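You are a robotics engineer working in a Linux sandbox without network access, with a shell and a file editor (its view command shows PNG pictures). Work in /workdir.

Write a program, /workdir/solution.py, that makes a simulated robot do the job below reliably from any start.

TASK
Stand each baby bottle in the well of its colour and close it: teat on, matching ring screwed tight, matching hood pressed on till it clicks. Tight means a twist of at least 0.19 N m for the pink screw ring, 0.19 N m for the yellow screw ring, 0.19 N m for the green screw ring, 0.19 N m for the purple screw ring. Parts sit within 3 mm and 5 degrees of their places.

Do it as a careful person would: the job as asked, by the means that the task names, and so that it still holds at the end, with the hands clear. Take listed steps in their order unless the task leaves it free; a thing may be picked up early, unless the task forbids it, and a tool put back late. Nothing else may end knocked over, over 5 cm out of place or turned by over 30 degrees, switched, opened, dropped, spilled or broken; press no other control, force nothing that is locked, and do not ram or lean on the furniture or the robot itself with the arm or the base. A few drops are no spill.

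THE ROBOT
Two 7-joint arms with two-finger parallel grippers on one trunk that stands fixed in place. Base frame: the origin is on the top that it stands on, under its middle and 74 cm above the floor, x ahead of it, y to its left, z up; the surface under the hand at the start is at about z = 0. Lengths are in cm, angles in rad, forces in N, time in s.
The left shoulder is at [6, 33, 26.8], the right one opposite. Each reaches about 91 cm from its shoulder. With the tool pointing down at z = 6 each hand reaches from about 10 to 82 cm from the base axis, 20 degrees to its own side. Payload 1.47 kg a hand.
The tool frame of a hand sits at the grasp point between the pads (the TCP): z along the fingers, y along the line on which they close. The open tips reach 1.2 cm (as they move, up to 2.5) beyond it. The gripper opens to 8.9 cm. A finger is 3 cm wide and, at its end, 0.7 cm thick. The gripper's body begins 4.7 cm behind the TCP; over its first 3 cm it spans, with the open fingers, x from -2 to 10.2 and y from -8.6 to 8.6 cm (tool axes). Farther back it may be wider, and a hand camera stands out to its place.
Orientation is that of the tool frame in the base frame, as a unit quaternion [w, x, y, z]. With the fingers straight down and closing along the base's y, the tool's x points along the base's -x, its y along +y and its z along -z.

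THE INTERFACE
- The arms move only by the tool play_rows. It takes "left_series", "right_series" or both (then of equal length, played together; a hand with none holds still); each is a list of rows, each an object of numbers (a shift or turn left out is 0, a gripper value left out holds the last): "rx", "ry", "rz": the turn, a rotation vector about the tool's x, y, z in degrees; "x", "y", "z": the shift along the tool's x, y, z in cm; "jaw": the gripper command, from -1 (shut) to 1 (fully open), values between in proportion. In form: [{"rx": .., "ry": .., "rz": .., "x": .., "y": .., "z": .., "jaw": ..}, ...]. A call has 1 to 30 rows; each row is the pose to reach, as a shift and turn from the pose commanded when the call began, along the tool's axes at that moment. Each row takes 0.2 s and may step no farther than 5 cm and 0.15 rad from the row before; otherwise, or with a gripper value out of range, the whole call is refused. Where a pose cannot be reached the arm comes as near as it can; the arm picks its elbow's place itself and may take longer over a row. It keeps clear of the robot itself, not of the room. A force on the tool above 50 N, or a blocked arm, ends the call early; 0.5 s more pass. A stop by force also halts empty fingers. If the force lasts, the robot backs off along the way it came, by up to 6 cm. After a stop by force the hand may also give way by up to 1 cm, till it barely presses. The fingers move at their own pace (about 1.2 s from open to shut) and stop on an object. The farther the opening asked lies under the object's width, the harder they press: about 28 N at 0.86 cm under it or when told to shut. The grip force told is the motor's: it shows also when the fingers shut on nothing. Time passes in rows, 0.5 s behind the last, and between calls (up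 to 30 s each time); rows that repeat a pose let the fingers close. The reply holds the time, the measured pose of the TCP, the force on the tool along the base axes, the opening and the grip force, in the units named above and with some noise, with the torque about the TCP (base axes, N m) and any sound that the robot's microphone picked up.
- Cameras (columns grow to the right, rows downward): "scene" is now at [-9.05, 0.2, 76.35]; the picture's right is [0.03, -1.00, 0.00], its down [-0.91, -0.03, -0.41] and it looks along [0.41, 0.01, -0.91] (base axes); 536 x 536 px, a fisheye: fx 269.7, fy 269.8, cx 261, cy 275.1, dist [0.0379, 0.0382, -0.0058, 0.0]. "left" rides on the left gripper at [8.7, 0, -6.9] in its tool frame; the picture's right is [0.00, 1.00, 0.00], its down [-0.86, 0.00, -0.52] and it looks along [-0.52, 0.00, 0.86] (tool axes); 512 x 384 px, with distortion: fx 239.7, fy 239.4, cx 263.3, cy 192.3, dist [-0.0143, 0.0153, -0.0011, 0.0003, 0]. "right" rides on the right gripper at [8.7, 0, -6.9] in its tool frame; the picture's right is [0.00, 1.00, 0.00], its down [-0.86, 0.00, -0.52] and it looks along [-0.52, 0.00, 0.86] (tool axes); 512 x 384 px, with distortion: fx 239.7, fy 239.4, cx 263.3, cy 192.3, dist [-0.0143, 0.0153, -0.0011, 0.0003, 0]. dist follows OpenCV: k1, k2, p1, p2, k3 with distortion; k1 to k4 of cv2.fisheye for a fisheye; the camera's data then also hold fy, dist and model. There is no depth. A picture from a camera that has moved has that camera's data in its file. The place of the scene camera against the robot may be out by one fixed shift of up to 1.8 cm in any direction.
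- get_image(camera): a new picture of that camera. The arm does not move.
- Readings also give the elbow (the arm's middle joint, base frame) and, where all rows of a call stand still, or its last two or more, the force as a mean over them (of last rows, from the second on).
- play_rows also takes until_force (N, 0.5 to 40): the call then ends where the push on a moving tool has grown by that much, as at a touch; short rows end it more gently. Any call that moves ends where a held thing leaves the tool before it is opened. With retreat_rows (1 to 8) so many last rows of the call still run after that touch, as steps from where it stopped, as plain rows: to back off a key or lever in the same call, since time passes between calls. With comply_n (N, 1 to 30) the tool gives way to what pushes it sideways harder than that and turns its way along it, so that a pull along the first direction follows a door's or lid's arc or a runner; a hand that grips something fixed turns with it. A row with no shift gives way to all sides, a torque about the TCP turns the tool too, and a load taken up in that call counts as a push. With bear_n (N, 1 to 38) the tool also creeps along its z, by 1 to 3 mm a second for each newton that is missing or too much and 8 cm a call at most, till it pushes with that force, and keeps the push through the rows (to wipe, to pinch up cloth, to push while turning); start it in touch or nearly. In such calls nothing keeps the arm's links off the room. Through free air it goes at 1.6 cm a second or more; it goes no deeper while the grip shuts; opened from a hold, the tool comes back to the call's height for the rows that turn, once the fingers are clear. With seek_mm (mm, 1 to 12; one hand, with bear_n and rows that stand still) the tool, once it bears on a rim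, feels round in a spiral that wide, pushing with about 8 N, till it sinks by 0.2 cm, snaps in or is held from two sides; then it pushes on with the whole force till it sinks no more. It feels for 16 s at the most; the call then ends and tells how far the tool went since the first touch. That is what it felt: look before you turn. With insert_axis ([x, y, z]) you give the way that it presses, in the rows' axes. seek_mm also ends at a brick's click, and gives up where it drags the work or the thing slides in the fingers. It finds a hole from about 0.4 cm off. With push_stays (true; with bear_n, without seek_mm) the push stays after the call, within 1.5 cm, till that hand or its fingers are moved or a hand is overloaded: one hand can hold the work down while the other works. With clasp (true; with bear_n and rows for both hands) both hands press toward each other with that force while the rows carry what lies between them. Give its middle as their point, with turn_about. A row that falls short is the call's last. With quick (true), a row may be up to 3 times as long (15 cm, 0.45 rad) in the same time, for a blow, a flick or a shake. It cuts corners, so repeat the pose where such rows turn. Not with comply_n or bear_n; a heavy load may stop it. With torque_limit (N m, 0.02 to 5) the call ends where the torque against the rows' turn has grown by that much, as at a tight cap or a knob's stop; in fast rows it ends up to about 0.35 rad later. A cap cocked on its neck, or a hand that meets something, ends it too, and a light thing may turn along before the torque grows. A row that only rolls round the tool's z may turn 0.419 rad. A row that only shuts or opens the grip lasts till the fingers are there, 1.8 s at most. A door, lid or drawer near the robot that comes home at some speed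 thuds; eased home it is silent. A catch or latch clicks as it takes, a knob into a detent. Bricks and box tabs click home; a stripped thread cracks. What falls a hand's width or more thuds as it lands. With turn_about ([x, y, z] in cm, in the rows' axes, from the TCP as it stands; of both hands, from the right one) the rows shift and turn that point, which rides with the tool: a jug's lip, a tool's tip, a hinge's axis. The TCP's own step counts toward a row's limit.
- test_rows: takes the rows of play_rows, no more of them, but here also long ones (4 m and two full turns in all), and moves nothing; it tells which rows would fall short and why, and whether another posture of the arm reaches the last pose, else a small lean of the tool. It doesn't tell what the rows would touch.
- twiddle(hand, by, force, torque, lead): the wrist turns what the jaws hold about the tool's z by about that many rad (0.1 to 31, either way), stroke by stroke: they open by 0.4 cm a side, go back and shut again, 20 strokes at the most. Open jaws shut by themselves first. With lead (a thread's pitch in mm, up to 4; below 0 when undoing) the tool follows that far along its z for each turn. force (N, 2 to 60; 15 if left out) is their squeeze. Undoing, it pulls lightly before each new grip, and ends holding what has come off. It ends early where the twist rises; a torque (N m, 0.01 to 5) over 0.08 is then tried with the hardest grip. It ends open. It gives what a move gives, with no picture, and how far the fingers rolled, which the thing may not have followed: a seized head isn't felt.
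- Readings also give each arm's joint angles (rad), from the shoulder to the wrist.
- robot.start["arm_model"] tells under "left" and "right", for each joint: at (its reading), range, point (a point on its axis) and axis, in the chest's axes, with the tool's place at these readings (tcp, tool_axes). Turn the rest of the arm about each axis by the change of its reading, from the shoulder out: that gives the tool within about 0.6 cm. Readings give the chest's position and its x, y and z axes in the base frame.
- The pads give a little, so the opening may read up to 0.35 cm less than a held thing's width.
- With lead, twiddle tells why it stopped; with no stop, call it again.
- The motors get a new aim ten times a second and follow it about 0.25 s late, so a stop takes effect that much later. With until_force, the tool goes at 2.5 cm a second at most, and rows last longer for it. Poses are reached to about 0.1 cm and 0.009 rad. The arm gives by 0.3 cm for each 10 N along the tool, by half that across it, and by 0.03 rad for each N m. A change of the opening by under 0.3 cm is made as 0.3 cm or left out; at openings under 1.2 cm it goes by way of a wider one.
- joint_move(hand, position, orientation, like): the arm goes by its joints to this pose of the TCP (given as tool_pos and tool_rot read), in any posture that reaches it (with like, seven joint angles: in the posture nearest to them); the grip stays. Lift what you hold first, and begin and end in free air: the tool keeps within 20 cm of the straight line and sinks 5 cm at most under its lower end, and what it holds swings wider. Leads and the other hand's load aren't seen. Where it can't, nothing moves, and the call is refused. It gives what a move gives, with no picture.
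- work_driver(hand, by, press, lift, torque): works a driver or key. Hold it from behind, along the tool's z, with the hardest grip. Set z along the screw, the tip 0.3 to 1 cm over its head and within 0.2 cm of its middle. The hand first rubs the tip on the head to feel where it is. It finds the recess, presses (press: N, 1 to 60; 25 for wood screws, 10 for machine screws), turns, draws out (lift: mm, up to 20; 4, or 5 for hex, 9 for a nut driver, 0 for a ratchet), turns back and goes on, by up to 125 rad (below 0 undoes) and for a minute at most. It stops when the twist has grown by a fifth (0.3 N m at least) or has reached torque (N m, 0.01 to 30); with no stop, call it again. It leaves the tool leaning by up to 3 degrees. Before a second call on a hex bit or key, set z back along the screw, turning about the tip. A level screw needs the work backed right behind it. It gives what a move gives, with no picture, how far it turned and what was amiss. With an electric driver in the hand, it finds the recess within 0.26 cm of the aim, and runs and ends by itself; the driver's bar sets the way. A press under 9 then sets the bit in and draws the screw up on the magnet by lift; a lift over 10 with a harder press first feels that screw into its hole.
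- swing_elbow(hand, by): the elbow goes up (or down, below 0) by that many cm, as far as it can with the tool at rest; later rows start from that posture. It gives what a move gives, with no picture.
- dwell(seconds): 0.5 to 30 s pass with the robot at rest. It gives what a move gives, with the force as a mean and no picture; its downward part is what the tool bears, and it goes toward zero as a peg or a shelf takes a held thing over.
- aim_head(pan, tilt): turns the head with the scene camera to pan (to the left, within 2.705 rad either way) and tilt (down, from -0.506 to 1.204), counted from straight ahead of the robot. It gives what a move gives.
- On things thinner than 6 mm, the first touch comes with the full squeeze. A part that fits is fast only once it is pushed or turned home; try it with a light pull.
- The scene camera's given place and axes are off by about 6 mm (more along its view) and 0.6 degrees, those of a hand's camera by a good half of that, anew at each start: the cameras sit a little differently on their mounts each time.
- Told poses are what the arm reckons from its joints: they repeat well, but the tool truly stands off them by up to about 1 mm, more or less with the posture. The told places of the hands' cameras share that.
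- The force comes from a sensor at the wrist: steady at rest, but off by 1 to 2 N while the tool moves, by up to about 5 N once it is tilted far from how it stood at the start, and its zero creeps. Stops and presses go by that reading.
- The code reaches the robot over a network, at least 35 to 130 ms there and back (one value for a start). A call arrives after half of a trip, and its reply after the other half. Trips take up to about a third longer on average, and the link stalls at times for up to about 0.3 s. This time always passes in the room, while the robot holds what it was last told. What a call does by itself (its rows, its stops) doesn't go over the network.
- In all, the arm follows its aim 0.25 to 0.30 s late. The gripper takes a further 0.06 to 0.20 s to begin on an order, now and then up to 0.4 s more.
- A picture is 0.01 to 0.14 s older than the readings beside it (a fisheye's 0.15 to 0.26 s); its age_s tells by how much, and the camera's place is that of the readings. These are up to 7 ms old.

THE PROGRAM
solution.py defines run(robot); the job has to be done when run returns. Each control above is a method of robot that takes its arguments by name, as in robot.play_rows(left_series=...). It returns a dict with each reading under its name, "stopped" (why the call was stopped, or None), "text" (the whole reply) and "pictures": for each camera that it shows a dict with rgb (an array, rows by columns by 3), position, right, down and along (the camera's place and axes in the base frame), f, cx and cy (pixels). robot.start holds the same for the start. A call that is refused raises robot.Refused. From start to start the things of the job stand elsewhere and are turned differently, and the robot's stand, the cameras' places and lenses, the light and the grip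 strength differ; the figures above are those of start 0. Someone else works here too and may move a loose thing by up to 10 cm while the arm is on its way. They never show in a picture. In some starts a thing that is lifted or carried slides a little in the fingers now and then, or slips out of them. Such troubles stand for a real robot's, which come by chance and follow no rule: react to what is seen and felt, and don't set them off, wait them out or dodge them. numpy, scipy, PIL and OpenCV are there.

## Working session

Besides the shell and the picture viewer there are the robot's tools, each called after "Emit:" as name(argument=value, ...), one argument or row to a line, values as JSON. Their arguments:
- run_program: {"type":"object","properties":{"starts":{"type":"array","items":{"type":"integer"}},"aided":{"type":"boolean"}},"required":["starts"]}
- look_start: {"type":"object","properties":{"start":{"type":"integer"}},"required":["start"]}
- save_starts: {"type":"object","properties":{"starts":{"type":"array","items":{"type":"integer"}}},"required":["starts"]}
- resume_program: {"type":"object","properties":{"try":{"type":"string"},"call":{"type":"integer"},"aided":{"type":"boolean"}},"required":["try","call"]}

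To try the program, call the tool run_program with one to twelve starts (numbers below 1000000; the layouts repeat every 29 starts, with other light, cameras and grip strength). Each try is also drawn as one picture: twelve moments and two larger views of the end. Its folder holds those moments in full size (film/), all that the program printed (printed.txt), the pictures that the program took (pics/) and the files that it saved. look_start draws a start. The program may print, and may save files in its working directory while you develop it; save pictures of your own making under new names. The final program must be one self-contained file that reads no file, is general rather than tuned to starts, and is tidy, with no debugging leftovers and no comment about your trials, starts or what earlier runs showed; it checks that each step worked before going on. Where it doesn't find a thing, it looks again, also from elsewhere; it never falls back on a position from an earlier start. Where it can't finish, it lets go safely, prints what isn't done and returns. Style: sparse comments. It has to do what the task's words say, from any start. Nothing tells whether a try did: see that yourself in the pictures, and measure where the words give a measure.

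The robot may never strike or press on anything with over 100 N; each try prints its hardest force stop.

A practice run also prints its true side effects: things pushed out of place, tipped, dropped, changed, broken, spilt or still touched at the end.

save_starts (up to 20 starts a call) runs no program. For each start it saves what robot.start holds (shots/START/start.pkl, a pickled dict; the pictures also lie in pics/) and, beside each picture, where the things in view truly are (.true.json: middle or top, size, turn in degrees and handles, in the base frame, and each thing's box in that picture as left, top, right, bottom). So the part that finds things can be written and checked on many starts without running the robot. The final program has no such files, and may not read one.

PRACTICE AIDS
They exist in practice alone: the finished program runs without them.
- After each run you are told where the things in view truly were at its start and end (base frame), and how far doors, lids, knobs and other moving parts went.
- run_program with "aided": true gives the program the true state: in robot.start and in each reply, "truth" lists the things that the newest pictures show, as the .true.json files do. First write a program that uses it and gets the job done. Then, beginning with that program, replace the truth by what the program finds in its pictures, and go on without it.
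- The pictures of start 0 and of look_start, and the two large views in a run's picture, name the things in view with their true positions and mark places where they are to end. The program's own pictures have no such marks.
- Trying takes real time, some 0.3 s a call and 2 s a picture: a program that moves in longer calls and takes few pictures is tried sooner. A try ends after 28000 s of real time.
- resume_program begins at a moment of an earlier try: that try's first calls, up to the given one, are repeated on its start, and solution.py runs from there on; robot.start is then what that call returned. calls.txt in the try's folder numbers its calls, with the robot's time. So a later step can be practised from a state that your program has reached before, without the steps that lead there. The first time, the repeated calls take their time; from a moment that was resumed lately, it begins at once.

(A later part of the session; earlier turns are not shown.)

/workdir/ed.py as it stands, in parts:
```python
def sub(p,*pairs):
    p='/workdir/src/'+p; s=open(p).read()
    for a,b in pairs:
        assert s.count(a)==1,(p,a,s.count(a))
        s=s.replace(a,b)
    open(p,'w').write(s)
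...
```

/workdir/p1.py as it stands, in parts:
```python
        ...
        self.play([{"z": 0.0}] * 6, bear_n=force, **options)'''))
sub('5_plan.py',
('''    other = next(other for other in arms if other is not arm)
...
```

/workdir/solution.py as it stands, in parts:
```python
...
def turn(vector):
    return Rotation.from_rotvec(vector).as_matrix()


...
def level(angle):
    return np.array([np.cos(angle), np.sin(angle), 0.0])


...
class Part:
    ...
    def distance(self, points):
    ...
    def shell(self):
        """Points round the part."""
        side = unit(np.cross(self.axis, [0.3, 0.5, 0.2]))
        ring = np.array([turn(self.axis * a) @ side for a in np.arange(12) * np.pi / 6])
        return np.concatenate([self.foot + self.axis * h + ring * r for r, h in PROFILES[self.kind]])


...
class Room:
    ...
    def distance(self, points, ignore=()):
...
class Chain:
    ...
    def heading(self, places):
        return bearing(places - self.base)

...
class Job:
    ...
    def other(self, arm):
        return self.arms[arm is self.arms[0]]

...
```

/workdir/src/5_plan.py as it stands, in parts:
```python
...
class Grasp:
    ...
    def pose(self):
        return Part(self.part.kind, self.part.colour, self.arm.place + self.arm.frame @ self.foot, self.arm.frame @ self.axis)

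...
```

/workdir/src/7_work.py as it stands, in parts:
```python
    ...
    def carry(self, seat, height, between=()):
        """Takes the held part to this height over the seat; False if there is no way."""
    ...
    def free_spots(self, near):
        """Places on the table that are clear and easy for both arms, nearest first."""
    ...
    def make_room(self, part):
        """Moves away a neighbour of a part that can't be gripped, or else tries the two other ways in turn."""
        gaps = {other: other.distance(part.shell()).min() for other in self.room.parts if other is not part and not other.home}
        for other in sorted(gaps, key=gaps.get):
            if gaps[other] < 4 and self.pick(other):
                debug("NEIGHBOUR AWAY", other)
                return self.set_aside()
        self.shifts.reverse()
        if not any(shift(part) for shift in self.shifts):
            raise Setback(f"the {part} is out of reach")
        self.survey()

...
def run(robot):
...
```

Emit:
run_program(
  starts=[2,3,12,14,5],
  aided=true,
)

```text
start 2: the program ran to its end; ended at 317 s after 213 calls; force stops 0; side effects: none; picture: runs/041_start2/film.png
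truly, at the start (base frame, cm): pink baby bottle middle [36.4, -1.8, 5.8], turned 78.0 degrees; bottle teat middle [40.4, 33.5, 2.2], turned 78.0 degrees; yellow baby bottle middle [50.0, 41.3, 5.8], turned -80.0 degrees; bottle teat middle [47.2, -31.1, 2.2], turned 9.0 degrees; green baby bottle middle [41.6, -18.7, 5.8], turned -105.0 degrees; bottle teat middle [17.7, -0.2, 2.2], turned -152.0 degrees; purple baby bottle middle [38.8, 7.3, 5.8], turned -126.0 degrees; bottle teat middle [39.9, 16.8, 2.2], turned 14.0 degrees; pink screw ring middle [38.4, -51.5, 0.9], turned 161.0 degrees; pink bottle hood middle [17.9, 8.5, 2.3], turned 41.0 degrees; yellow screw ring middle [16.0, -23.4, 0.9], turned 48.0 degrees; yellow bottle hood middle [32.3, 38.7, 2.3], turned -65.0 degrees; green screw ring middle [4.5, 20.2, 0.9], turned 120.0 degrees; green bottle hood middle [20.3, -45.1, 2.3], turned 161.0 degrees; purple screw ring middle [18.2, 28.8, 0.9], turned -62.0 degrees; purple bottle hood middle [40.5, -10.7, 2.3], turned -93.0 degrees
truly, at the end (base frame, cm): pink baby bottle middle [25.0, 13.1, 6.6], turned 86.0 degrees; bottle teat middle [24.9, 13.2, 14.1], turned 26.0 degrees; yellow baby bottle middle [25.0, 4.4, 6.6], turned -150.0 degrees; bottle teat middle [25.0, -13.3, 14.1], turned 50.0 degrees; green baby bottle middle [25.0, -4.5, 6.6], turned -114.0 degrees; bottle teat middle [25.1, -4.5, 14.1], turned -133.0 degrees; purple baby bottle middle [25.0, -13.3, 6.6], turned -156.0 degrees; bottle teat middle [24.9, 4.5, 14.1], turned -16.0 degrees; pink screw ring middle [38.4, -51.5, 0.9], turned 161.0 degrees; pink bottle hood middle [17.9, 8.5, 2.3], turned 41.0 degrees; yellow screw ring middle [16.0, -23.4, 0.9], turned 48.0 degrees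; yellow bottle hood middle [32.3, 38.7, 2.3], turned -65.0 degrees; green screw ring middle [4.5, 20.2, 0.9], turned 120.0 degrees; green bottle hood middle [20.3, -45.1, 2.3], turned 161.0 degrees; purple screw ring middle [18.2, 28.8, 0.9], turned -62.0 degrees; purple bottle hood middle [40.5, -10.7, 2.3], turned -93.0 degrees
pink: not done: ring screwed tight, hood clicked on
yellow: not done: ring screwed tight, hood clicked on
green: not done: ring screwed tight, hood clicked on
purple: not done: ring screwed tight, hood clicked on

start 3: the program ran to its end; ended at 480 s after 308 calls; force stops 0; side effects: none; picture: runs/041_start3/film.png
truly, at the start (base frame, cm): pink baby bottle middle [33.8, -26.0, 5.8], turned -39.0 degrees; bottle teat middle [29.8, 28.8, 2.2], turned -146.0 degrees; yellow baby bottle middle [32.2, 16.5, 5.8], turned -81.0 degrees; bottle teat middle [8.5, -22.8, 2.2], turned 177.0 degrees; green baby bottle middle [35.9, -48.3, 5.8], turned -153.0 degrees; bottle teat middle [36.4, -36.8, 2.2], turned -138.0 degrees; purple baby bottle middle [45.9, -5.4, 5.8], turned -97.0 degrees; bottle teat middle [37.0, 8.1, 2.2], turned 4.0 degrees; pink screw ring middle [54.8, -27.5, 0.9], turned 114.0 degrees; pink bottle hood middle [6.9, 20.5, 2.3], turned 26.0 degrees; yellow screw ring middle [10.2, -14.5, 0.9], turned -32.0 degrees; yellow bottle hood middle [45.6, 31.9, 2.3], turned 34.0 degrees; green screw ring middle [37.5, 0.4, 0.9], turned -25.0 degrees; green bottle hood middle [27.7, -36.2, 2.3], turned 24.0 degrees; purple screw ring middle [22.1, 32.2, 0.9], turned -81.0 degrees; purple bottle hood middle [39.0, -14.0, 2.3], turned -72.0 degrees
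truly, at the end (base frame, cm): pink baby bottle middle [25.0, 13.1, 6.6], turned 11.0 degrees; bottle teat middle [25.1, -13.1, 14.1], turned -161.0 degrees; yellow baby bottle middle [25.0, 4.4, 6.6], turned -115.0 degrees; bottle teat middle [24.9, 4.4, 14.1], turned -165.0 degrees; green baby bottle middle [25.1, -4.4, 6.6], turned -72.0 degrees; bottle teat middle [25.0, -4.5, 14.1], turned -76.0 degrees; purple baby bottle middle [25.1, -13.2, 6.6], turned -88.0 degrees; bottle teat middle [25.0, 13.1, 14.1], turned -6.0 degrees; pink screw ring middle [54.8, -27.5, 0.9], turned 114.0 degrees; pink bottle hood middle [6.9, 20.5, 2.3], turned 26.0 degrees; yellow screw ring middle [10.2, -14.5, 0.9], turned -32.0 degrees; yellow bottle hood middle [45.6, 31.9, 2.3], turned 34.0 degrees; green screw ring middle [37.5, 0.4, 0.9], turned -25.0 degrees; green bottle hood middle [27.7, -36.2, 2.3], turned 24.0 degrees; purple screw ring middle [22.1, 32.2, 0.9], turned -81.0 degrees; purple bottle hood middle [39.0, -14.0, 2.3], turned -72.0 degrees
Setback: the teat did not get there: stopped in row 25 (right hand): the held thing left the tool; the commanded pose is now the measured one
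pink: not done: ring screwed tight, hood clicked on
yellow: not done: ring screwed tight, hood clicked on
green: not done: ring screwed tight, hood clicked on
purple: not done: ring screwed tight, hood clicked on

start 12: the program ran to its end; ended at 432 s after 260 calls; force stops 0; side effects: none; picture: runs/041_start12/film.png
truly, at the start (base frame, cm): pink baby bottle middle [43.9, -10.2, 5.8], turned -138.0 degrees; bottle teat middle [24.8, 43.4, 2.2], turned 91.0 degrees; yellow baby bottle middle [48.0, 28.8, 5.8], turned 179.0 degrees; bottle teat middle [51.8, -34.7, 2.2], turned -155.0 degrees; green baby bottle middle [33.3, -33.7, 5.8], turned -154.0 degrees; bottle teat middle [19.5, -38.6, 2.2], turned 114.0 degrees; purple baby bottle middle [42.5, 3.9, 5.8], turned 76.0 degrees; bottle teat middle [13.7, 14.6, 2.2], turned -169.0 degrees; pink screw ring middle [28.3, -24.9, 0.9], turned -101.0 degrees; pink bottle hood middle [37.9, 15.7, 2.3], turned 169.0 degrees; yellow screw ring middle [33.8, -1.5, 0.9], turned -177.0 degrees; yellow bottle hood middle [34.6, 27.9, 2.3], turned 103.0 degrees; green screw ring middle [34.5, 6.7, 0.9], turned 96.0 degrees; green bottle hood middle [43.1, -46.5, 2.3], turned -10.0 degrees; purple screw ring middle [16.4, 23.5, 0.9], turned -69.0 degrees; purple bottle hood middle [41.8, -22.8, 2.3], turned 163.0 degrees
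truly, at the end (base frame, cm): pink baby bottle middle [25.1, 13.2, 6.6], turned -139.0 degrees; bottle teat middle [25.0, 4.3, 14.1], turned -129.0 degrees; yellow baby bottle middle [25.1, 4.3, 6.6], turned 129.0 degrees; bottle teat middle [25.2, -4.4, 14.1], turned -95.0 degrees; green baby bottle middle [25.1, -4.4, 6.6], turned -94.0 degrees; bottle teat middle [25.1, -13.3, 14.1], turned -176.0 degrees; purple baby bottle middle [25.1, -13.2, 6.6], turned 76.0 degrees; bottle teat middle [25.2, 13.2, 14.1], turned -169.0 degrees; pink screw ring middle [28.3, -24.9, 0.9], turned -101.0 degrees; pink bottle hood middle [37.9, 15.7, 2.3], turned 169.0 degrees; yellow screw ring middle [33.8, -1.5, 0.9], turned -177.0 degrees; yellow bottle hood middle [34.6, 27.9, 2.3], turned 103.0 degrees; green screw ring middle [34.5, 6.7, 0.9], turned 96.0 degrees; green bottle hood middle [43.1, -46.5, 2.3], turned -10.0 degrees; purple screw ring middle [16.4, 23.5, 0.9], turned -69.0 degrees; purple bottle hood middle [41.8, -22.8, 2.3], turned 163.0 degrees
Setback: dropped on purpose
pink: not done: ring screwed tight, hood clicked on
yellow: not done: ring screwed tight, hood clicked on
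green: not done: ring screwed tight, hood clicked on
purple: not done: ring screwed tight, hood clicked on

start 14: the program ran to its end; ended at 796 s after 474 calls; force stops 0; side effects: none; picture: runs/041_start14/film.png
truly, at the start (base frame, cm): pink baby bottle middle [46.2, -12.8, 5.8], turned -83.0 degrees; bottle teat middle [39.5, 40.9, 2.2], turned -178.0 degrees; yellow baby bottle middle [19.6, 35.7, 5.8], turned -140.0 degrees; bottle teat middle [8.1, -9.9, 2.2], turned 71.0 degrees; green baby bottle middle [17.6, -6.2, 5.8], turned -145.0 degrees; bottle teat middle [6.0, -18.1, 2.2], turned -2.0 degrees; purple baby bottle middle [35.2, -9.0, 5.8], turned -80.0 degrees; bottle teat middle [34.3, -31.1, 2.2], turned 122.0 degrees; pink screw ring middle [44.2, -34.2, 0.9], turned 164.0 degrees; pink bottle hood middle [35.1, 13.2, 2.3], turned -51.0 degrees; yellow screw ring middle [34.4, -42.9, 0.9], turned 94.0 degrees; yellow bottle hood middle [38.2, 29.4, 2.3], turned 71.0 degrees; green screw ring middle [32.7, 3.4, 0.9], turned -90.0 degrees; green bottle hood middle [24.2, -39.0, 2.3], turned 99.0 degrees; purple screw ring middle [30.1, 41.0, 0.9], turned 85.0 degrees; purple bottle hood middle [35.2, -20.9, 2.3], turned 169.0 degrees
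truly, at the end (base frame, cm): pink baby bottle middle [25.0, 13.1, 6.6], turned -83.0 degrees; bottle teat middle [25.0, -13.2, 14.1], turned 138.0 degrees; yellow baby bottle middle [25.1, 4.5, 6.6], turned 150.0 degrees; bottle teat middle [25.1, -4.4, 14.1], turned -111.0 degrees; green baby bottle middle [25.1, -4.5, 6.6], turned -145.0 degrees; bottle teat middle [24.9, 13.0, 14.1], turned -11.0 degrees; purple baby bottle middle [25.1, -13.3, 6.6], turned -91.0 degrees; bottle teat middle [25.2, 4.6, 14.1], turned -178.0 degrees; pink screw ring middle [44.2, -34.2, 0.9], turned 164.0 degrees; pink bottle hood middle [35.1, 13.2, 2.3], turned -51.0 degrees; yellow screw ring middle [34.4, -42.9, 0.9], turned 94.0 degrees; yellow bottle hood middle [38.2, 29.4, 2.3], turned 71.0 degrees; green screw ring middle [32.7, 3.4, 0.9], turned -90.0 degrees; green bottle hood middle [24.2, -39.0, 2.3], turned 99.0 degrees; purple screw ring middle [30.1, 41.0, 0.9], turned 85.0 degrees; purple bottle hood middle [35.2, -20.9, 2.3], turned 169.0 degrees
Setback: dropped on purpose
Setback: dropped on purpose
pink: not done: ring screwed tight, hood clicked on
yellow: not done: ring screwed tight, hood clicked on
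green: not done: ring screwed tight, hood clicked on
purple: not done: ring screwed tight, hood clicked on

start 5: the program ran to its end; ended at 380 s after 239 calls; force stops 0; side effects: none; picture: runs/041_start5/film.png
truly, at the start (base frame, cm): pink baby bottle middle [42.5, -11.0, 5.8], turned 154.0 degrees; bottle teat middle [35.5, 0.7, 2.2], turned -25.0 degrees; yellow baby bottle middle [16.0, 26.0, 5.8], turned 92.0 degrees; bottle teat middle [24.9, -21.9, 2.2], turned 179.0 degrees; green baby bottle middle [55.6, -28.6, 5.8], turned 91.0 degrees; bottle teat middle [28.7, -47.2, 2.2], turned 21.0 degrees; purple baby bottle middle [40.1, 24.1, 5.8], turned 11.0 degrees; bottle teat middle [32.0, 20.1, 2.2], turned 169.0 degrees; pink screw ring middle [42.3, -33.4, 0.9], turned 126.0 degrees; pink bottle hood middle [43.8, 4.6, 2.3], turned 90.0 degrees; yellow screw ring middle [19.4, -34.7, 0.9], turned 8.0 degrees; yellow bottle hood middle [34.6, 36.5, 2.3], turned 13.0 degrees; green screw ring middle [8.7, -13.1, 0.9], turned 127.0 degrees; green bottle hood middle [30.0, -35.6, 2.3], turned -104.0 degrees; purple screw ring middle [17.9, 36.0, 0.9], turned -112.0 degrees; purple bottle hood middle [33.9, -20.3, 2.3], turned -159.0 degrees
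truly, at the end (base frame, cm): pink baby bottle middle [25.1, 13.1, 6.6], turned 164.0 degrees; bottle teat middle [25.0, 4.2, 14.1], turned 119.0 degrees; yellow baby bottle middle [25.0, 4.3, 6.6], turned 72.0 degrees; bottle teat middle [25.1, -4.4, 14.1], turned -171.0 degrees; green baby bottle middle [25.1, -4.5, 6.6], turned 111.0 degrees; bottle teat middle [24.9, -13.2, 14.1], turned 104.0 degrees; purple baby bottle middle [24.9, -13.3, 6.6], turned -39.0 degrees; bottle teat middle [25.0, 13.1, 14.1], turned 150.0 degrees; pink screw ring middle [42.3, -33.4, 0.9], turned 126.0 degrees; pink bottle hood middle [43.8, 4.6, 2.3], turned 90.0 degrees; yellow screw ring middle [19.4, -34.7, 0.9], turned 8.0 degrees; yellow bottle hood middle [34.6, 36.5, 2.3], turned 13.0 degrees; green screw ring middle [8.7, -13.1, 0.9], turned 127.0 degrees; green bottle hood middle [30.0, -35.6, 2.3], turned -104.0 degrees; purple screw ring middle [17.9, 36.0, 0.9], turned -112.0 degrees; purple bottle hood middle [33.9, -20.3, 2.3], turned -159.0 degrees
Setback: dropped on purpose
pink: not done: ring screwed tight, hood clicked on
yellow: not done: ring screwed tight, hood clicked on
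green: not done: ring screwed tight, hood clicked on
purple: not done: ring screwed tight, hood clicked on
```

```bash
cd /workdir; for s in 3 12 14 5; do echo "-- $s"; grep -E "DROP|SETBACK|NUDGE|NEIGHBOUR|FISH|fished|laid|found teat.*-0.41|stand up|MISSED|TOUCHED|RELAY" runs/041_start$s/notes.txt | cut -c1-200; done
```

```text
-- 3
[146] SETBACK the teat did not get there: stopped in row 25 (right hand): the held thing left the tool; the commanded pose is now the measured one 
[162] found teat [6.87 8.4  2.2 ] [ 0.87 -0.27 -0.41] 0.49
[201] RELAY teat
[263] RELAY teat
[268] stand up teat lean 48.00 of 79.08 cost 4.20 8.37 [ 41.69 -28.95   4.98]
-- 12
[141] DROP teat [17.76  3.18  5.08]
[143] SETBACK dropped on purpose 
[192] RELAY teat
-- 14
[140] DROP teat [17.51 -8.5   5.97]
[142] SETBACK dropped on purpose 
[158] found teat [16.56 -9.38  2.2 ] [-0.75 -0.52 -0.41] 1.28
[172] DROP teat [17.88  1.4   6.88]
[174] SETBACK dropped on purpose 
[190] found teat [16.71 -9.49  2.2 ] [-0.78 -0.48 -0.41] 0.84
[190] found teat [17.46 11.24  2.2 ] [ 0.3  -0.86 -0.41] 0.75
[236] FISH teat [17.46 11.24  2.2 ] [ 0.3  -0.86 -0.41] right [16.43  9.65  2.67] [-0.17  0.98  0.  ] 8.00 0.76
[239]   fished 3.36
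[246]   laid 3.36 [39.7  -6.95  2.26]
[262] found teat [39.95 -6.45  2.2 ] [ 0.19 -0.89 -0.41] 1.64
[262] found teat [16.68 -9.41  2.2 ] [-0.76 -0.5  -0.41] 0.40
[277] RELAY teat
[282] stand up teat lean -66.00 of -79.20 cost 6.64 2.32 [40.52 -6.44  2.91]
[344] RELAY teat
[349] stand up teat lean -76.00 of -99.79 cost 7.37 7.70 [43.99  4.25  4.53]
[371] found teat [44.28  1.27  2.2 ] [ 0.69 -0.6  -0.41] 1.92
[382] RELAY teat
[387] stand up teat lean 50.00 of 93.06 cost 4.46 12.62 [41.31 -6.43  5.4 ]
[405] found teat [41.25 -9.85  2.2 ] [-0.8  -0.44 -0.41] 1.94
[418] found teat [41.26 -9.84  2.2 ] [-0.81 -0.43 -0.41] 3.37
[429] RELAY teat
[434] stand up teat lean 48.00 of 85.99 cost 4.26 10.75 [41.27 -6.49  4.98]
-- 5
[157] DROP teat [17.48  9.66  7.48]
[159] SETBACK dropped on purpose 
```

```bash
cd /workdir && python3 tidy.py && awk 'length>124{print FILENAME": "FNR": "$0}' solution.py; grep -n "#" solution.py; grep -n -i -E "debug|truth|open\(|pickle|start [0-9]" solution.py
```

```text
undefined set()
long lines [863, 909, 1004, 1012, 1027, 1433, 1452, 1501, 1612, 1613] lines 1753
solution.py: 863:         return Part(self.part.kind, self.part.colour, self.arm.place + self.arm.frame @ self.foot, self.arm.frame @ self.axis)
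solution.py: 909:         cost += 6 * (np.linalg.norm((places - place)[:, :2], axis=1) < 8) * (np.linalg.norm(frames - frame, axis=(1, 2)) < 1.2)
solution.py: 1004:                     rated.append((stance.cost - 3 * min(gaps[-1], 4) + 2 * way[0] * np.sign(start[0] - 35), stance, 7.5 * way))
solution.py: 1012:         if all(stance.arm is not k.arm or stance.fold != k.fold or np.linalg.norm(stance.frame - k.frame) > 0.13 * len(kept) ** 0.5
solution.py: 1027:     lengths = np.maximum(np.linalg.norm(np.diff(places, axis=0), axis=1) / step, (frames[:-1].inv() * frames[1:]).magnitude() / 0.12)
solution.py: 1433:         spot = next((spot for spot in self.free_spots(grasp.pose.spot) if grasp.part.upright and self.carry(spot, 12.0)), None)
solution.py: 1452:         puts.sort(key=lambda put: put.cost + costs[put.lean] + 4 * (put.frame @ grasp.axis) @ level(arm.chain.heading(put.place)))
solution.py: 1501:         gaps = {other: other.distance(part.shell()).min() for other in self.room.parts if other is not part and not other.home}
solution.py: 1612:         spans = [run[skip:skip + count] for run in runs for count in (31, 16, 8) for skip in range(0, len(run), count // 4 + 1)]
solution.py: 1613:         spans = sorted((run for run in spans if len(run) > 6), key=lambda run: np.mean([s.cost for s in run]) + 90 / len(run))
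22:# Outlines as (radius, height above the foot).
29:# How a fallen part can come to rest, as (tilt, height of its foot), and how far up its axis it is then held.
33:SOFT = {"teat": 3.5, "hood": 5.4}  # the width that these have where they are gripped, before they give
40:# How far the fingertips reach past the TCP, by opening.
118:# ---------------------------------------------------------------- pictures
131:        # Table, greys and amber lie on one line of tints; the other colours are told by their distance from it.
197:# ---------------------------------------------------------------- outlines
198:# Each outline is a set of edge points with outward normals square to the line of sight, for many poses at once.
473:# ---------------------------------------------------------------- what is in the way
481:    home: str | None = None  # the colour of the well that it stands in or over
482:    fast: bool = False       # nothing more has to be done to it there
483:    views: tuple = ()        # for a part that may have fallen over, the views that tell how it lies
591:    # Joints 2 to 6 to start from. The first fold keeps joint 3; the others keep joint 5 and reach close to the base.
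641:# ---------------------------------------------------------------- one arm
790:# ---------------------------------------------------------------- choosing how to hold the hand
794:    tips: float       # height of the fingertips above the foot
797:    held: tuple       # the opening read while the part is held
798:    passes_at: float  # height that the foot keeps on the way to its place
799:    aims_at: float    # its height for the last look
800:    rests_at: float   # its height when it has been set down there
801:    leeway: float     # how much higher it may come to rest
802:    slides: float     # how far it may slide in the fingers before it needs a new grip
814:LAID = ("bottle", "teat")  # these only have to be set in place
1033:# ---------------------------------------------------------------- the job
1049:    # ------------------------------------------------------------ getting about
1103:    # ------------------------------------------------------------ looking round
1205:    # ------------------------------------------------------------ keeping track of the parts
1318:    # ------------------------------------------------------------ picking up and setting down
1451:        # A part that is laid down is easiest to stand up next with its top towards the arm.
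1582:            self.room.parts.remove(stack[-1])  # the teat may have come along
1596:    # ------------------------------------------------------------ closing a bottle
1690:    # ------------------------------------------------------------ the whole job
```

```bash
cd /workdir && cat src/2_vision.py
```

```text
# ---------------------------------------------------------------- pictures

class View:
    """A hand camera's picture as colour maps; they read NaN where the scene is hidden."""

    def __init__(self, picture, tool, width, gains, mount):
        self.picture, self.tool, self.width = picture, tool, width
        u, _, v = np.linalg.svd(np.array([picture["right"], picture["down"], picture["along"]], float))
        self.told_axes = u @ v
        self.set_mount(mount)
        hue, sat, val = cv2.split(cv2.cvtColor(
            cv2.GaussianBlur(picture["rgb"].astype(np.float32) * np.float32(gains), (0, 0), 0.6), cv2.COLOR_RGB2HSV))
        hue = np.where(hue < 12, hue + 360, hue)
        # Table, greys and amber lie on one line of tints; the other colours are told by their distance from it.
        aside = np.abs(sat * np.sin(np.radians(hue - TABLE_HUE)))
        vivid, distinct = ramp(sat, 0.13, 0.3) * ramp(sat * val, 5, 12), ramp(aside, 0.06, 0.2) * ramp(aside * val, 2, 6)
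        maps = {name: (vivid if name in ("amber", "yellow", "table") else distinct)
                * ramp(hue, low - 5, low + 5) * ramp(hue, high + 5, high - 5) for name, (low, high) in HUES.items()}
        maps["pale"] = ramp(sat, 0.38, 0.22) * ramp(val, 35, 60)
        self.maps = {name: np.uint8(255 * values + 0.5) for name, values in maps.items()}
        self.mask_hand()

    def set_mount(self, mount):
        """mount: the camera's shift, turn and zoom against what it is told to be."""
        self.eye = np.array(self.picture["position"], float) + mount[:3] @ self.told_axes
        self.axes = turn(mount[3:6]) @ self.told_axes
        self.focal = np.array([self.picture["f"], self.picture["fy"]]) * (1 + mount[6])

    def mask_hand(self):
        self.hidden = np.zeros(self.picture["rgb"].shape[:2], np.uint8)
        self.hidden[int(0.9 * len(self.hidden)):] = 255
        position, axes = self.tool
        self.hidden = self.without(*(position + finger @ axes.T for finger in finger_shapes(self.width))).hidden

    def without(self, *shapes):
        """The same view with these convex shapes hidden too."""
        view = copy(self)
        view.hidden = self.hidden.copy()
        for shape in shapes:
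            cv2.fillConvexPoly(view.hidden, cv2.convexHull(np.int32(np.clip(self.project(shape), -2000, 2000))), 255)
        return view

    def project(self, points):
        local = (points - self.eye) @ self.axes.T
        x, y = np.moveaxis(local[..., :2] / np.maximum(local[..., 2:], 0.5), -1, 0)
        k1, k2, p1, p2, k3 = self.picture["dist"]
        r2 = np.minimum(x * x + y * y, 4)
        gain = 1 + r2 * (k1 + r2 * (k2 + r2 * k3))
        bent = np.stack([x * gain + 2 * p1 * x * y + p2 * (r2 + 2 * x * x),
                         y * gain + 2 * p2 * x * y + p1 * (r2 + 2 * y * y)], -1)
        return bent * self.focal + [self.picture["cx"], self.picture["cy"]]

    def sample(self, colour, points):
        pixels = np.float32(np.nan_to_num(self.project(points), nan=-9.0)).reshape(-1, 2)
        rows = np.resize(pixels, (len(pixels) // 1024 + 1, 1024, 2))
        values, hidden = (cv2.remap(image, rows, None, cv2.INTER_LINEAR, borderValue=255)
                          for image in (self.maps[colour], self.hidden))
        return np.where(hidden, np.nan, values / 255).ravel()[:len(pixels)].reshape(points.shape[:-1])

    def amount(self, colour, places, probes):
        """How much of the colour shows at the probes round each place."""
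        return sum(np.nan_to_num(self.sample(colour, places + probe)) for probe in probes)


def tone(colour):
    """The colour map that shows a part; teats and yellow parts share one."""
    return "amber" if colour in (None, "yellow") else colour


def white_gains(pictures):
    """Gains that give the table top its own tint."""
    pixels = np.concatenate([p["rgb"][:240:4, ::4].reshape(-1, 3) for p in pictures]).astype(np.float32)
    hue, sat, _ = cv2.cvtColor(pixels[None], cv2.COLOR_RGB2HSV)[0].T
    table = pixels[(hue > 195) & (hue < 240) & (sat > 0.25)]
    if len(table) < 500:
        return np.ones(3)
    return np.clip(TABLE_TINT / np.median(table / table[:, 1:2], axis=0), 0.8, 1.25)


# ---------------------------------------------------------------- outlines
# Each outline is a set of edge points with outward normals square to the line of sight, for many poses at once.

def silhouette(profile, foot, axis, eye, count):
    radius, height = profile.T
    sight = unit(foot + axis * height.mean() - eye)
    side = unit(np.cross(sight, axis + [1e-4, 2e-4, 0]))
    angles = np.linspace(0, 2 * np.pi, count, endpoint=False)[:, None]
    normals = ways = np.cos(angles) * side + np.sin(angles) * np.cross(sight, side)
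    for _ in range(3):
        along = dot(normals, axis)
        radial = normals - along * axis
        corner = np.argmax(np.linalg.norm(radial, axis=-1, keepdims=True) * radius + along * height, axis=-1)
        points = foot + axis * height[corner, None] + unit(radial) * radius[corner, None]
        normals = unit(ways - sight * dot(ways, points - eye) / dot(sight, points - eye))
    return points, normals


def near_side(radius, foot, axis, eye, shares):
    """Directions round a cylinder; shares of -1 and 1 are the ends of the side that the eye sees."""
    towards = eye - foot - axis * dot(eye - foot, axis)
    distance = np.linalg.norm(towards, axis=-1, keepdims=True)
    angles = np.arccos(radius / np.where(distance > 1.3 * radius, distance, np.nan)) * np.array(shares)[:, None]
    return np.cos(angles) * unit(towards) + np.sin(angles) * np.cross(axis, unit(towards))


def circle_edge(radius, height, radial, outward, foot, axis, eye):
    """Points of a circle, their normals, and how far a step along `outward` is foreshortened."""
    points = foot + axis * height + radial * radius
    normals = unit(np.cross(np.cross(axis, radial), points - eye))
    scale = dot(normals, outward)
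    return points, normals * np.sign(scale), np.abs(scale)


def outlines(kind, colour, foot, axis, eye, count):
    """A list of (colour map, points, normals, depth of the coloured area behind each point)."""
    foot, axis = foot[:, None], np.broadcast_to(axis, foot.shape)[:, None]
    if kind == "well":
        radial = circle(count)
        edges = [circle_edge(r, 0, radial, sign * radial, foot, axis, eye) for r, sign in zip(RIM, (-1, 1))]
        points, normals, scale = (np.concatenate(e, 1) for e in zip(*edges))
        return [(colour, points, normals, scale * (RIM[1] - RIM[0]))]
    points, normals = silhouette(PROFILES[kind], foot, axis, eye, count)
    if kind != "bottle":
        return [(tone(colour), points, normals, 0 * points[..., :1] + 1.0)]
    radial = near_side(BAND_RADIUS, foot, axis, eye, np.linspace(-0.8, 0.8, count // 2))
    edges = [circle_edge(BAND_RADIUS, h, radial, sign * axis, foot, axis, eye) for h, sign in zip(BAND, (-1, 1))]
    ends = near_side(BAND_RADIUS, foot, axis, eye, np.repeat([-1, 1], count // 8))
    heights = np.tile(np.linspace(BAND[0] + 0.4, BAND[1] - 0.4, count // 8), 2)[:, None]
    edges.append((foot + axis * heights + ends * BAND_RADIUS, ends, 0 * ends[..., :1] + 0.3))
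    band = [np.concatenate(e, 1) for e in zip(*edges)]
    return [(tone(colour), band[0], band[1], band[2] * (BAND[1] - BAND[0])),
            ("pale", points, normals, 0 * points[..., :1] + 1.0)]


def match(view, kind, colour, feet, axes=UP, slack=0.45):
    """For each pose, how well its outline shows (0 to 1) and which share of it is in view."""
    scores, shares = [], []
    for name, points, normals, depth in outlines(kind, colour, feet, axes, view.eye, 16):
        inside = view.sample(name, points - normals * np.minimum(slack, depth / 2))
        edge = inside * (1 - view.sample(name, points + normals * slack))
        seen = np.isfinite(edge).sum(1)
        scores.append(np.nansum(edge, 1) / np.maximum(seen, 1))
        shares.append(seen / edge.shape[1])
    if kind == "well":
        return scores[0], shares[0]
    sight = feet + axes * PROFILES[kind][-1, 1] - view.eye
    slant = np.linalg.norm(np.cross(unit(sight), axes), axis=1)
    if kind == "bottle":
        band, body = scores
        clear = ramp(slant * view.focal[0] * (BAND[1] - BAND[0]) / np.linalg.norm(sight, axis=1), 3, 6)
        return clear * band * (0.6 + 0.6 * body) + (1 - clear) * (0.65 * body + 0.35 * band), shares[1]
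    middle = np.nan_to_num(view.sample(name, feet + axes * (1.0 if kind == "ring" else 2.0)), nan=0.5)
    wrong = middle * ramp(slant, 0.85, 0.7) if kind == "ring" else 1 - middle
    return scores[0] * (1 - 0.4 * wrong), shares[0]


def evidence(views, kind, colour, feet, axes=UP, slack=0.45):
    """Support over several views; a view in which the thing is hidden counts only a little against it."""
    total = np.zeros(len(feet))
    for view in views:
        score, share = match(view, kind, colour, feet, axes, slack)
        total += np.maximum(score - 0.45, -0.12) * ramp(share, 0.35, 0.8)
    return total


def grid(centre, half, step):
    """Points on a level rectangle."""
    x, y = (np.arange(-h, h + step / 2, step) for h in np.broadcast_to(half, 2))
    return centre + np.stack(np.meshgrid(x, y, [0.0]), -1).reshape(-1, 3)


def best_poses(views, kind, colour, feet, axes, count):
    """The best few well separated poses, as (evidence, foot, axis)."""
    total = np.concatenate([evidence(views, kind, colour, feet[i:i + 4000], axes[i:i + 4000])
                            for i in range(0, len(feet), 4000)] + [[]])
    found = []
    while len(found) < count and len(total) and total.max() > 0:
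        best = total.argmax()
        found.append((total[best], feet[best], axes[best]))
        total[np.linalg.norm(feet - feet[best], axis=1) < 3.5] = 0
    return found


def search(views, kind, colour, feet, count=1):
    """Where among these places the thing stands upright."""
    name = colour if kind == "well" else tone(colour)
    height, spread, least = {"well": (0, 3.3, 2.5), "bottle": (np.mean(BAND), 2.6, 0.25)}.get(kind, (1.0, 1.8, 2))
    feet = feet[np.max([view.amount(name, feet, UP * height + spread * circle(6)) for view in views], 0) > least]
    return best_poses(views, kind, colour, feet, np.broadcast_to(UP, feet.shape), count)


def search_askew(views, kind, colour, waists, axes, count):
    """The best poses with the part's waist at one of these points and its axis one of these."""
    probes, least = np.r_[circle(6), 2 * circle(9)], 0.8 if kind == "bottle" else 3
    waists = waists[sum(view.amount(tone(colour), waists, probes) > least for view in views) >= 2]
    feet = (waists[:, None] - axes * WAIST[kind]).reshape(-1, 3)
    return best_poses(views, kind, colour, feet, np.tile(axes, (len(waists), 1)), count)


def search_fallen(views, kind, colour, spots, count):
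    """Where the part lies on its side or its head, with its waist over one of these spots."""
    found = []
    for degrees, height in FALLEN[kind]:
        axes = tilted(degrees, 24)
        found += search_askew(views, kind, colour, spots + UP * (height + WAIST[kind] * axes[0, 2]), axes, count)
    return found


def edge_offsets(view, name, points, normals, depth, span):
    """How far along each normal the colour really ends, and how clear that edge is."""
    steps = np.linspace(-1, 1, 17) * span
    gap = np.minimum(0.2, depth[:, None] / 2)
    line = points[:, None] + normals[:, None] * steps[:, None]
    drop = view.sample(name, line - normals[:, None] * gap) - view.sample(name, line + normals[:, None] * gap)
    drop = np.nan_to_num(drop)
    best = np.argmax(drop - 0.15 * np.abs(steps) / span, 1)
    clarity = drop[np.arange(len(drop)), best]
    near = np.abs(steps - steps[best, None]) <= 2 * gap[..., 0]
    weights = np.maximum(drop - 0.5 * clarity[:, None], 0) * near + 1e-9
    return (weights * steps).sum(1) / weights.sum(1), ramp(clarity, 0.25, 0.7)


def fit(views, kind, colour, foot, axis, shifts, pivots=(), about=None, squash=np.eye(3), clear_foot=False):
    """Fits the outline to the pictures, free to shift along `shifts` and to turn about `pivots`.

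    Each of these is as long as the error that may be expected. `squash` deforms a soft part about its foot.
    A bottle is fitted by its band and, with `clear_foot`, by its foot too.
    Returns the foot, the axis and the share of the outline in view that lies on an edge.
    """
    shifts, pivots = np.reshape(shifts, (-1, 3)), np.reshape(pivots, (-1, 3))
    about, unsquash = foot if about is None else about, np.linalg.inv(squash)
    moved = np.zeros(len(shifts) + len(pivots) + 1)
    for span in (0.7, 0.5, 0.35, 0.25, 0.25):
        rows = []
        edges = [(view, *edge) for view in views
                 for edge in outlines(kind, colour, foot[None], axis, foot + unsquash @ (view.eye - foot), 64)]
        for view, name, points, normals, depth in edges:
            points, normals = foot + (points[0] - foot) @ squash, unit(normals[0] @ unsquash)
            seen = np.isfinite(view.sample(name, points + span * normals))
            if name == "pale":
                seen &= clear_foot & ((points - foot) @ axis < 1)
            points, normals = points[seen], normals[seen]
            offsets, weights = edge_offsets(view, name, points, normals, depth[0, seen], span)
            blur = np.linalg.norm(points - view.eye, axis=1) * 0.5 / view.focal[0]
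            rows.append(np.c_[normals @ shifts.T, np.cross(points - about, normals) @ pivots.T, blur,
                              offsets - blur * moved[-1], weights])
        rows = np.concatenate(rows)
        slopes, offsets, weights = rows[:, :-2], rows[:, -2], rows[:, -1]
        step = np.zeros(len(moved))
        for tolerance in (span, span / 2, span / 4):
            trust = 100 * weights / (1 + ((offsets - slopes @ step) / tolerance) ** 2) ** 2
            step = np.linalg.solve(slopes.T * trust @ slopes + np.eye(len(step)), slopes.T * trust @ offsets - moved)
        moved += step
        shift, spin = step[:len(shifts)] @ shifts, turn(step[len(shifts):-1] @ pivots)
        foot, axis, about = about + shift + spin @ (foot - about), spin @ axis, about + shift
    on_edge = (weights > 0.3) & (np.abs(offsets - slopes @ step) < 0.12)
    return foot, axis, on_edge.sum() / max(len(rows), 24)


def refit(views, kind, colour, foot, axis):
    """Fits a part that rests on the table, whichever way it lies."""
    lying = abs(axis[2]) < 0.9
    return fit(views, kind, colour, foot, axis, LEVEL, 0.3 * UP * lying, foot + axis * WAIST[kind], clear_foot=lying)


def search_perched(views, kind, colour, seat, other_seats):
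    """The foot and axis of a part that has come down at or near its seat or one of the others, or None."""
    half, low, high, steepest = (6.0, -3.0, 3.0, 90) if kind == "bottle" else (2.4, -0.6, 4.2, 60)
    waists = np.concatenate([grid(place + UP * (WAIST[kind] + rise), half, 0.6)
                             for place in [seat, *other_seats] for rise in np.arange(low, high + 0.1, 0.6)])
    axes = np.concatenate([tilted(degrees, 6 + degrees // 8) for degrees in range(0, steepest + 1, 15)])
    fits = [fit(views, kind, colour, foot, axis, 0.5 * np.eye(3), 0.15 * np.eye(3), foot + axis * WAIST[kind])
            for _, foot, axis in search_askew(views, kind, colour, waists, axes, 2)]
    foot, axis, quality = fit(views, kind, colour, seat, UP, 0.1 * LEVEL)
    debug("perched", kind, colour, fits, "seated", foot, quality)
    foot, axis, quality = max(fits + [(foot, axis, quality + 0.08)], key=lambda result: result[2])
    return (foot, axis) if quality > 0.5 else None


def likeness(views, kind, colour, foot, axis):
    """How closely a fitted pose matches, near views counting most; which way up a ring lies shows by its hole."""
    scores, weights = [], []
    for view in views:
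        (score,), (share,) = match(view, kind, colour, foot[None], axis, 0.2)
        if kind == "ring" and abs(axis[2]) > 0.9:
            inner, outer = (view.sample(tone(colour), foot + axis * 1.7 + circle(16) * radius) for radius in (1.2, 1.85))
            score += np.nan_to_num(outer - inner).mean()
        scores.append(np.nan_to_num(score))
        weights.append(ramp(share, 0.5, 0.9) / np.linalg.norm(view.eye - foot) + 1e-9)
    return np.average(scores, weights=weights)


def how_it_lies(views, kind, colour, foot, axis):
    """The foot and axis that suit the views best, of all ways in which the part could rest about there."""
    half, standing, lying = PROFILES[kind][-1, 1] / 2, [], [(np.inf, foot, axis)]
    spots = grid((foot + axis * half) * [1, 1, 0], 1.5, 0.5)
    for degrees, height in [(0, 0.0)] + FALLEN[kind]:
        for way in tilted(degrees, 12):
            feet = spots + UP * height - way * [1, 1, 0] * half
            poses = best_poses(views, kind, colour, feet, np.broadcast_to(way, feet.shape), 1)
            (lying if degrees % 180 else standing).extend(poses)
    starts = standing + sorted(lying, key=lambda pose: -pose[0])[:6]
    poses = [refit(views, kind, colour, *start[1:])[:2] for start in starts]
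    debug("ways", [(pose[1], likeness(views, kind, colour, *pose)) for pose in poses])
    return max(poses, key=lambda pose: likeness(views, kind, colour, *pose))


def calibrate(views, wells):
    """The camera's mount and the wells' places that explain several views of the rack."""
    middle, along = line_through(wells.values())
    order = sorted(wells, key=lambda colour: wells[colour] @ along)

    def layout(pose):
        return {colour: np.r_[pose[:2], RACK_TOP] + level(pose[2]) * WELL_PITCH * (i - 1.5)
                for i, colour in enumerate(order)}

    def misfit(values):
        places = layout(values[7:])
        for view in views:
            view.set_mount(values[:7])
        errors = [(view.project(places[colour]) - pixel) * weight for view, colour, pixel, weight in sightings]
        return np.concatenate(errors + [values[:7] / [0.5, 0.5, 0.5, 0.01, 0.01, 0.01, 0.005]])

    values = np.r_[np.zeros(7), middle[:2], np.arctan2(along[1], along[0])]
    for half in (2.0, 0.5):
        sightings = []
        for view in views:
            view.set_mount(values[:7])
            view.mask_hand()
            for colour, place in layout(values[7:]).items():
                for _, start, _ in search([view], "well", colour, grid(place, half, 0.25)):
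                    found, _, quality = fit([view], "well", colour, start, UP, LEVEL)
                    if quality > 0.5 and match(view, "well", colour, found[None])[1][0] > 0.7:
                        sightings.append((view, colour, view.project(found), 2.5 * quality))
        if len(sightings) < 6:
            return None
        values = least_squares(misfit, values, loss="soft_l1", f_scale=2.0, x_scale="jac").x
    error = np.median(np.abs(misfit(values)[:-7]))
    debug("calibration", len(sightings), "sightings, error", error, values)
    return (values[:7], layout(values[7:])) if error < 2.0 else None


def find_card(views):
    """The folded leaflet that stands behind the parts: its middle and the way it faces, or None."""
    sides = np.linspace(0.04, 0.5, 6)[:, None] * [CARD[0] / 2, 0, CARD[2]]
    front = np.linspace(-0.47, 0.47, 14)[:, None] * [0, CARD[1], 0]
    points = np.r_[front, sides + [0, CARD[1] / 2, 0], sides - [0, CARD[1] / 2, 0]] - [CARD[0] / 2, 0, 0]
    inward = np.repeat([unit(np.array([CARD[0] / 2, 0, CARD[2]])) * 2, [0, -1, 0], [0, 1, 0]], [14, 6, 6], 0)
    outward = np.repeat([[-1.2, 0, 0], [0, 1, 0], [0, -1, 0]], [14, 6, 6], 0)
    feet, best = grid(np.array([58.0, 0, 0]), (14, 55), 1.0)[:, None], (0.8, None)
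    for yaw in np.radians(np.arange(-30, 31, 3)):
        inner, outer = (feet + (points + step) @ turn(UP * yaw).T for step in (inward, outward))
        total = sum(np.nansum(view.sample("pale", inner) * view.sample("table", outer), 1) for view in views) / 26
        if total.max() > best[0]:
            best = (total.max(), (feet[total.argmax(), 0], yaw))
    debug("card", best)
    return best[1]
```

```bash
cd /workdir && python3 - <<'E'
from ed import *
sub('5_plan.py',
("        return Part(self.part.kind, self.part.colour, self.arm.place + self.arm.frame @ self.foot, self.arm.frame @ self.axis)\n",
 "        arm, part = self.arm, self.part\n        return Part(part.kind, part.colour, arm.place + arm.frame @ self.foot, arm.frame @ self.axis)\n"),
("        cost += 6 * (np.linalg.norm((places - place)[:, :2], axis=1) < 8) * (np.linalg.norm(frames - frame, axis=(1, 2)) < 1.2)\n",
 "        near = np.linalg.norm((places - place)[:, :2], axis=1) < 8\n        cost += 6 * near * (np.linalg.norm(frames - frame, axis=(1, 2)) < 1.2)\n"),
("                    rated.append((stance.cost - 3 * min(gaps[-1], 4) + 2 * way[0] * np.sign(start[0] - 35), stance, 7.5 * way))\n",
 "                    cost = stance.cost - 3 * min(gaps[-1], 4) + 2 * way[0] * np.sign(start[0] - 35)\n                    rated.append((cost, stance, 7.5 * way))\n"),
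("        if all(stance.arm is not k.arm or stance.fold != k.fold or np.linalg.norm(stance.frame - k.frame) > 0.13 * len(kept) ** 0.5\n               for k in kept):\n",
 "        alike = [other for other in kept if other.arm is stance.arm and other.fold == stance.fold]\n        if all(np.linalg.norm(stance.frame - other.frame) > 0.13 * len(kept) ** 0.5 for other in alike):\n"),
("    lengths = np.maximum(np.linalg.norm(np.diff(places, axis=0), axis=1) / step, (frames[:-1].inv() * frames[1:]).magnitude() / 0.12)\n",
 "    lengths = np.maximum(np.linalg.norm(np.diff(places, axis=0), axis=1) / step,\n                         (frames[:-1].inv() * frames[1:]).magnitude() / 0.12)\n"))
sub('7_work.py',
("        spot = next((spot for spot in self.free_spots(grasp.pose.spot) if grasp.part.upright and self.carry(spot, 12.0)), None)\n",
 "        spots = self.free_spots(grasp.pose.spot) if grasp.part.upright else ()\n        spot = next((spot for spot in spots if self.carry(spot, 12.0)), None)\n"),
("        puts.sort(key=lambda put: put.cost + costs[put.lean] + 4 * (put.frame @ grasp.axis) @ level(arm.chain.heading(put.place)))\n",
 "        puts.sort(key=lambda put: put.cost + costs[put.lean]\n                  + 4 * (put.frame @ grasp.axis) @ level(arm.chain.heading(put.place)))\n"),
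("        gaps = {other: other.distance(part.shell()).min() for other in self.room.parts if other is not part and not other.home}\n",
 "        others = [other for other in self.room.parts if other is not part and not other.home]\n        gaps = {other: other.distance(part.shell()).min() for other in others}\n"),
("        spans = [run[skip:skip + count] for run in runs for count in (31, 16, 8) for skip in range(0, len(run), count // 4 + 1)]\n        spans = sorted((run for run in spans if len(run) > 6), key=lambda run: np.mean([s.cost for s in run]) + 90 / len(run))\n",
 "        spans = [run[skip:skip + count] for run in runs for count in (31, 16, 8)\n                 for skip in range(0, len(run) - 6, count // 4 + 1)]\n        spans.sort(key=lambda run: np.mean([stance.cost for stance in run]) + 90 / len(run))\n"),
('"""Moves away a neighbour of a part that can\'t be gripped, or else tries the two other ways in turn."""',
 '"""Moves away a neighbour of a part that can\'t be gripped, or else pinches and pushes it out by turns."""'))
E
python3 tidy.py && python3 -c "import solution" && rm -rf src_v7 && cp -r src src_v7 && cp solution.py final_042.py && sed -n '/def fish_out/,/def insert/p' solution.py
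```

```text
undefined set()
long lines [] lines 1761
    def fish_out(self, part):
        """Pinches a small part any way round and lays it on a free place; False if no hand gets at it."""
        stance = self.enter_any([] if part.kind == "bottle" else pinches(self.arms, self.room, part), 7.0)
        if stance is None:
            return False
        arm, closing = stance.arm, GRIPS[part.kind].closing
        if not arm.lower(stance.place, 5):
            arm.set_jaws(closing)
            self.grasp = Grasp(arm, part, (part.foot - arm.place) @ arm.frame, part.axis @ arm.frame)
            self.room.parts.remove(part)
            self.lay_down()
            self.release()
        return True

    def nudge(self, part):
        """Pushes a part out of its corner with the shut fingertips; False if no hand gets at it."""
        for stance, stroke in nudges(self.arms, self.room, part)[:12]:
            if self.enter(stance, 0.0, [(stance.place + stroke, stance.frame)]):
                arm = stance.arm
                if not arm.lower(stance.place, 5):
                    arm.lower(stance.place + stroke, 8)
                    arm.move(arm.aim - unit(stroke))
                arm.rise(HOVER)
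                arm.set_jaws(FULL_OPEN)
                return True
        return False

    def make_room(self, part):
        """Moves away a neighbour of a part that can't be gripped, or else pinches and pushes it out by turns."""
        others = [other for other in self.room.parts if other is not part and not other.home]
        gaps = {other: other.distance(part.shell()).min() for other in others}
        for other in sorted(gaps, key=gaps.get):
            if gaps[other] < 4 and self.pick(other):
                return self.set_aside()
        self.shifts.reverse()
        if not any(shift(part) for shift in self.shifts):
            raise Setback(f"the {part} is out of reach")
        self.survey()

    def insert(self, colour):
```

```bash
cd /workdir && ls runs | sed 's/.*start//' | sort -n | uniq | tr '\n' ' '; echo; ls shots | sort -n | tr '\n' ' '; df -h /workdir | tail -1
```

```text
0 1 2 3 4 5 6 7 8 9 10 11 12 13 14 15 16 17 18 19 20 26 30 33 36 41 42 43 48 52 55 57 
0 1 2 3 4 5 6 7 8 9 10 11 12 13 14 15 16 17 18 19 20 21 22 23 24 25 26 27 28 43 /dev/vda        252G  5.0G   77G   7% /
```

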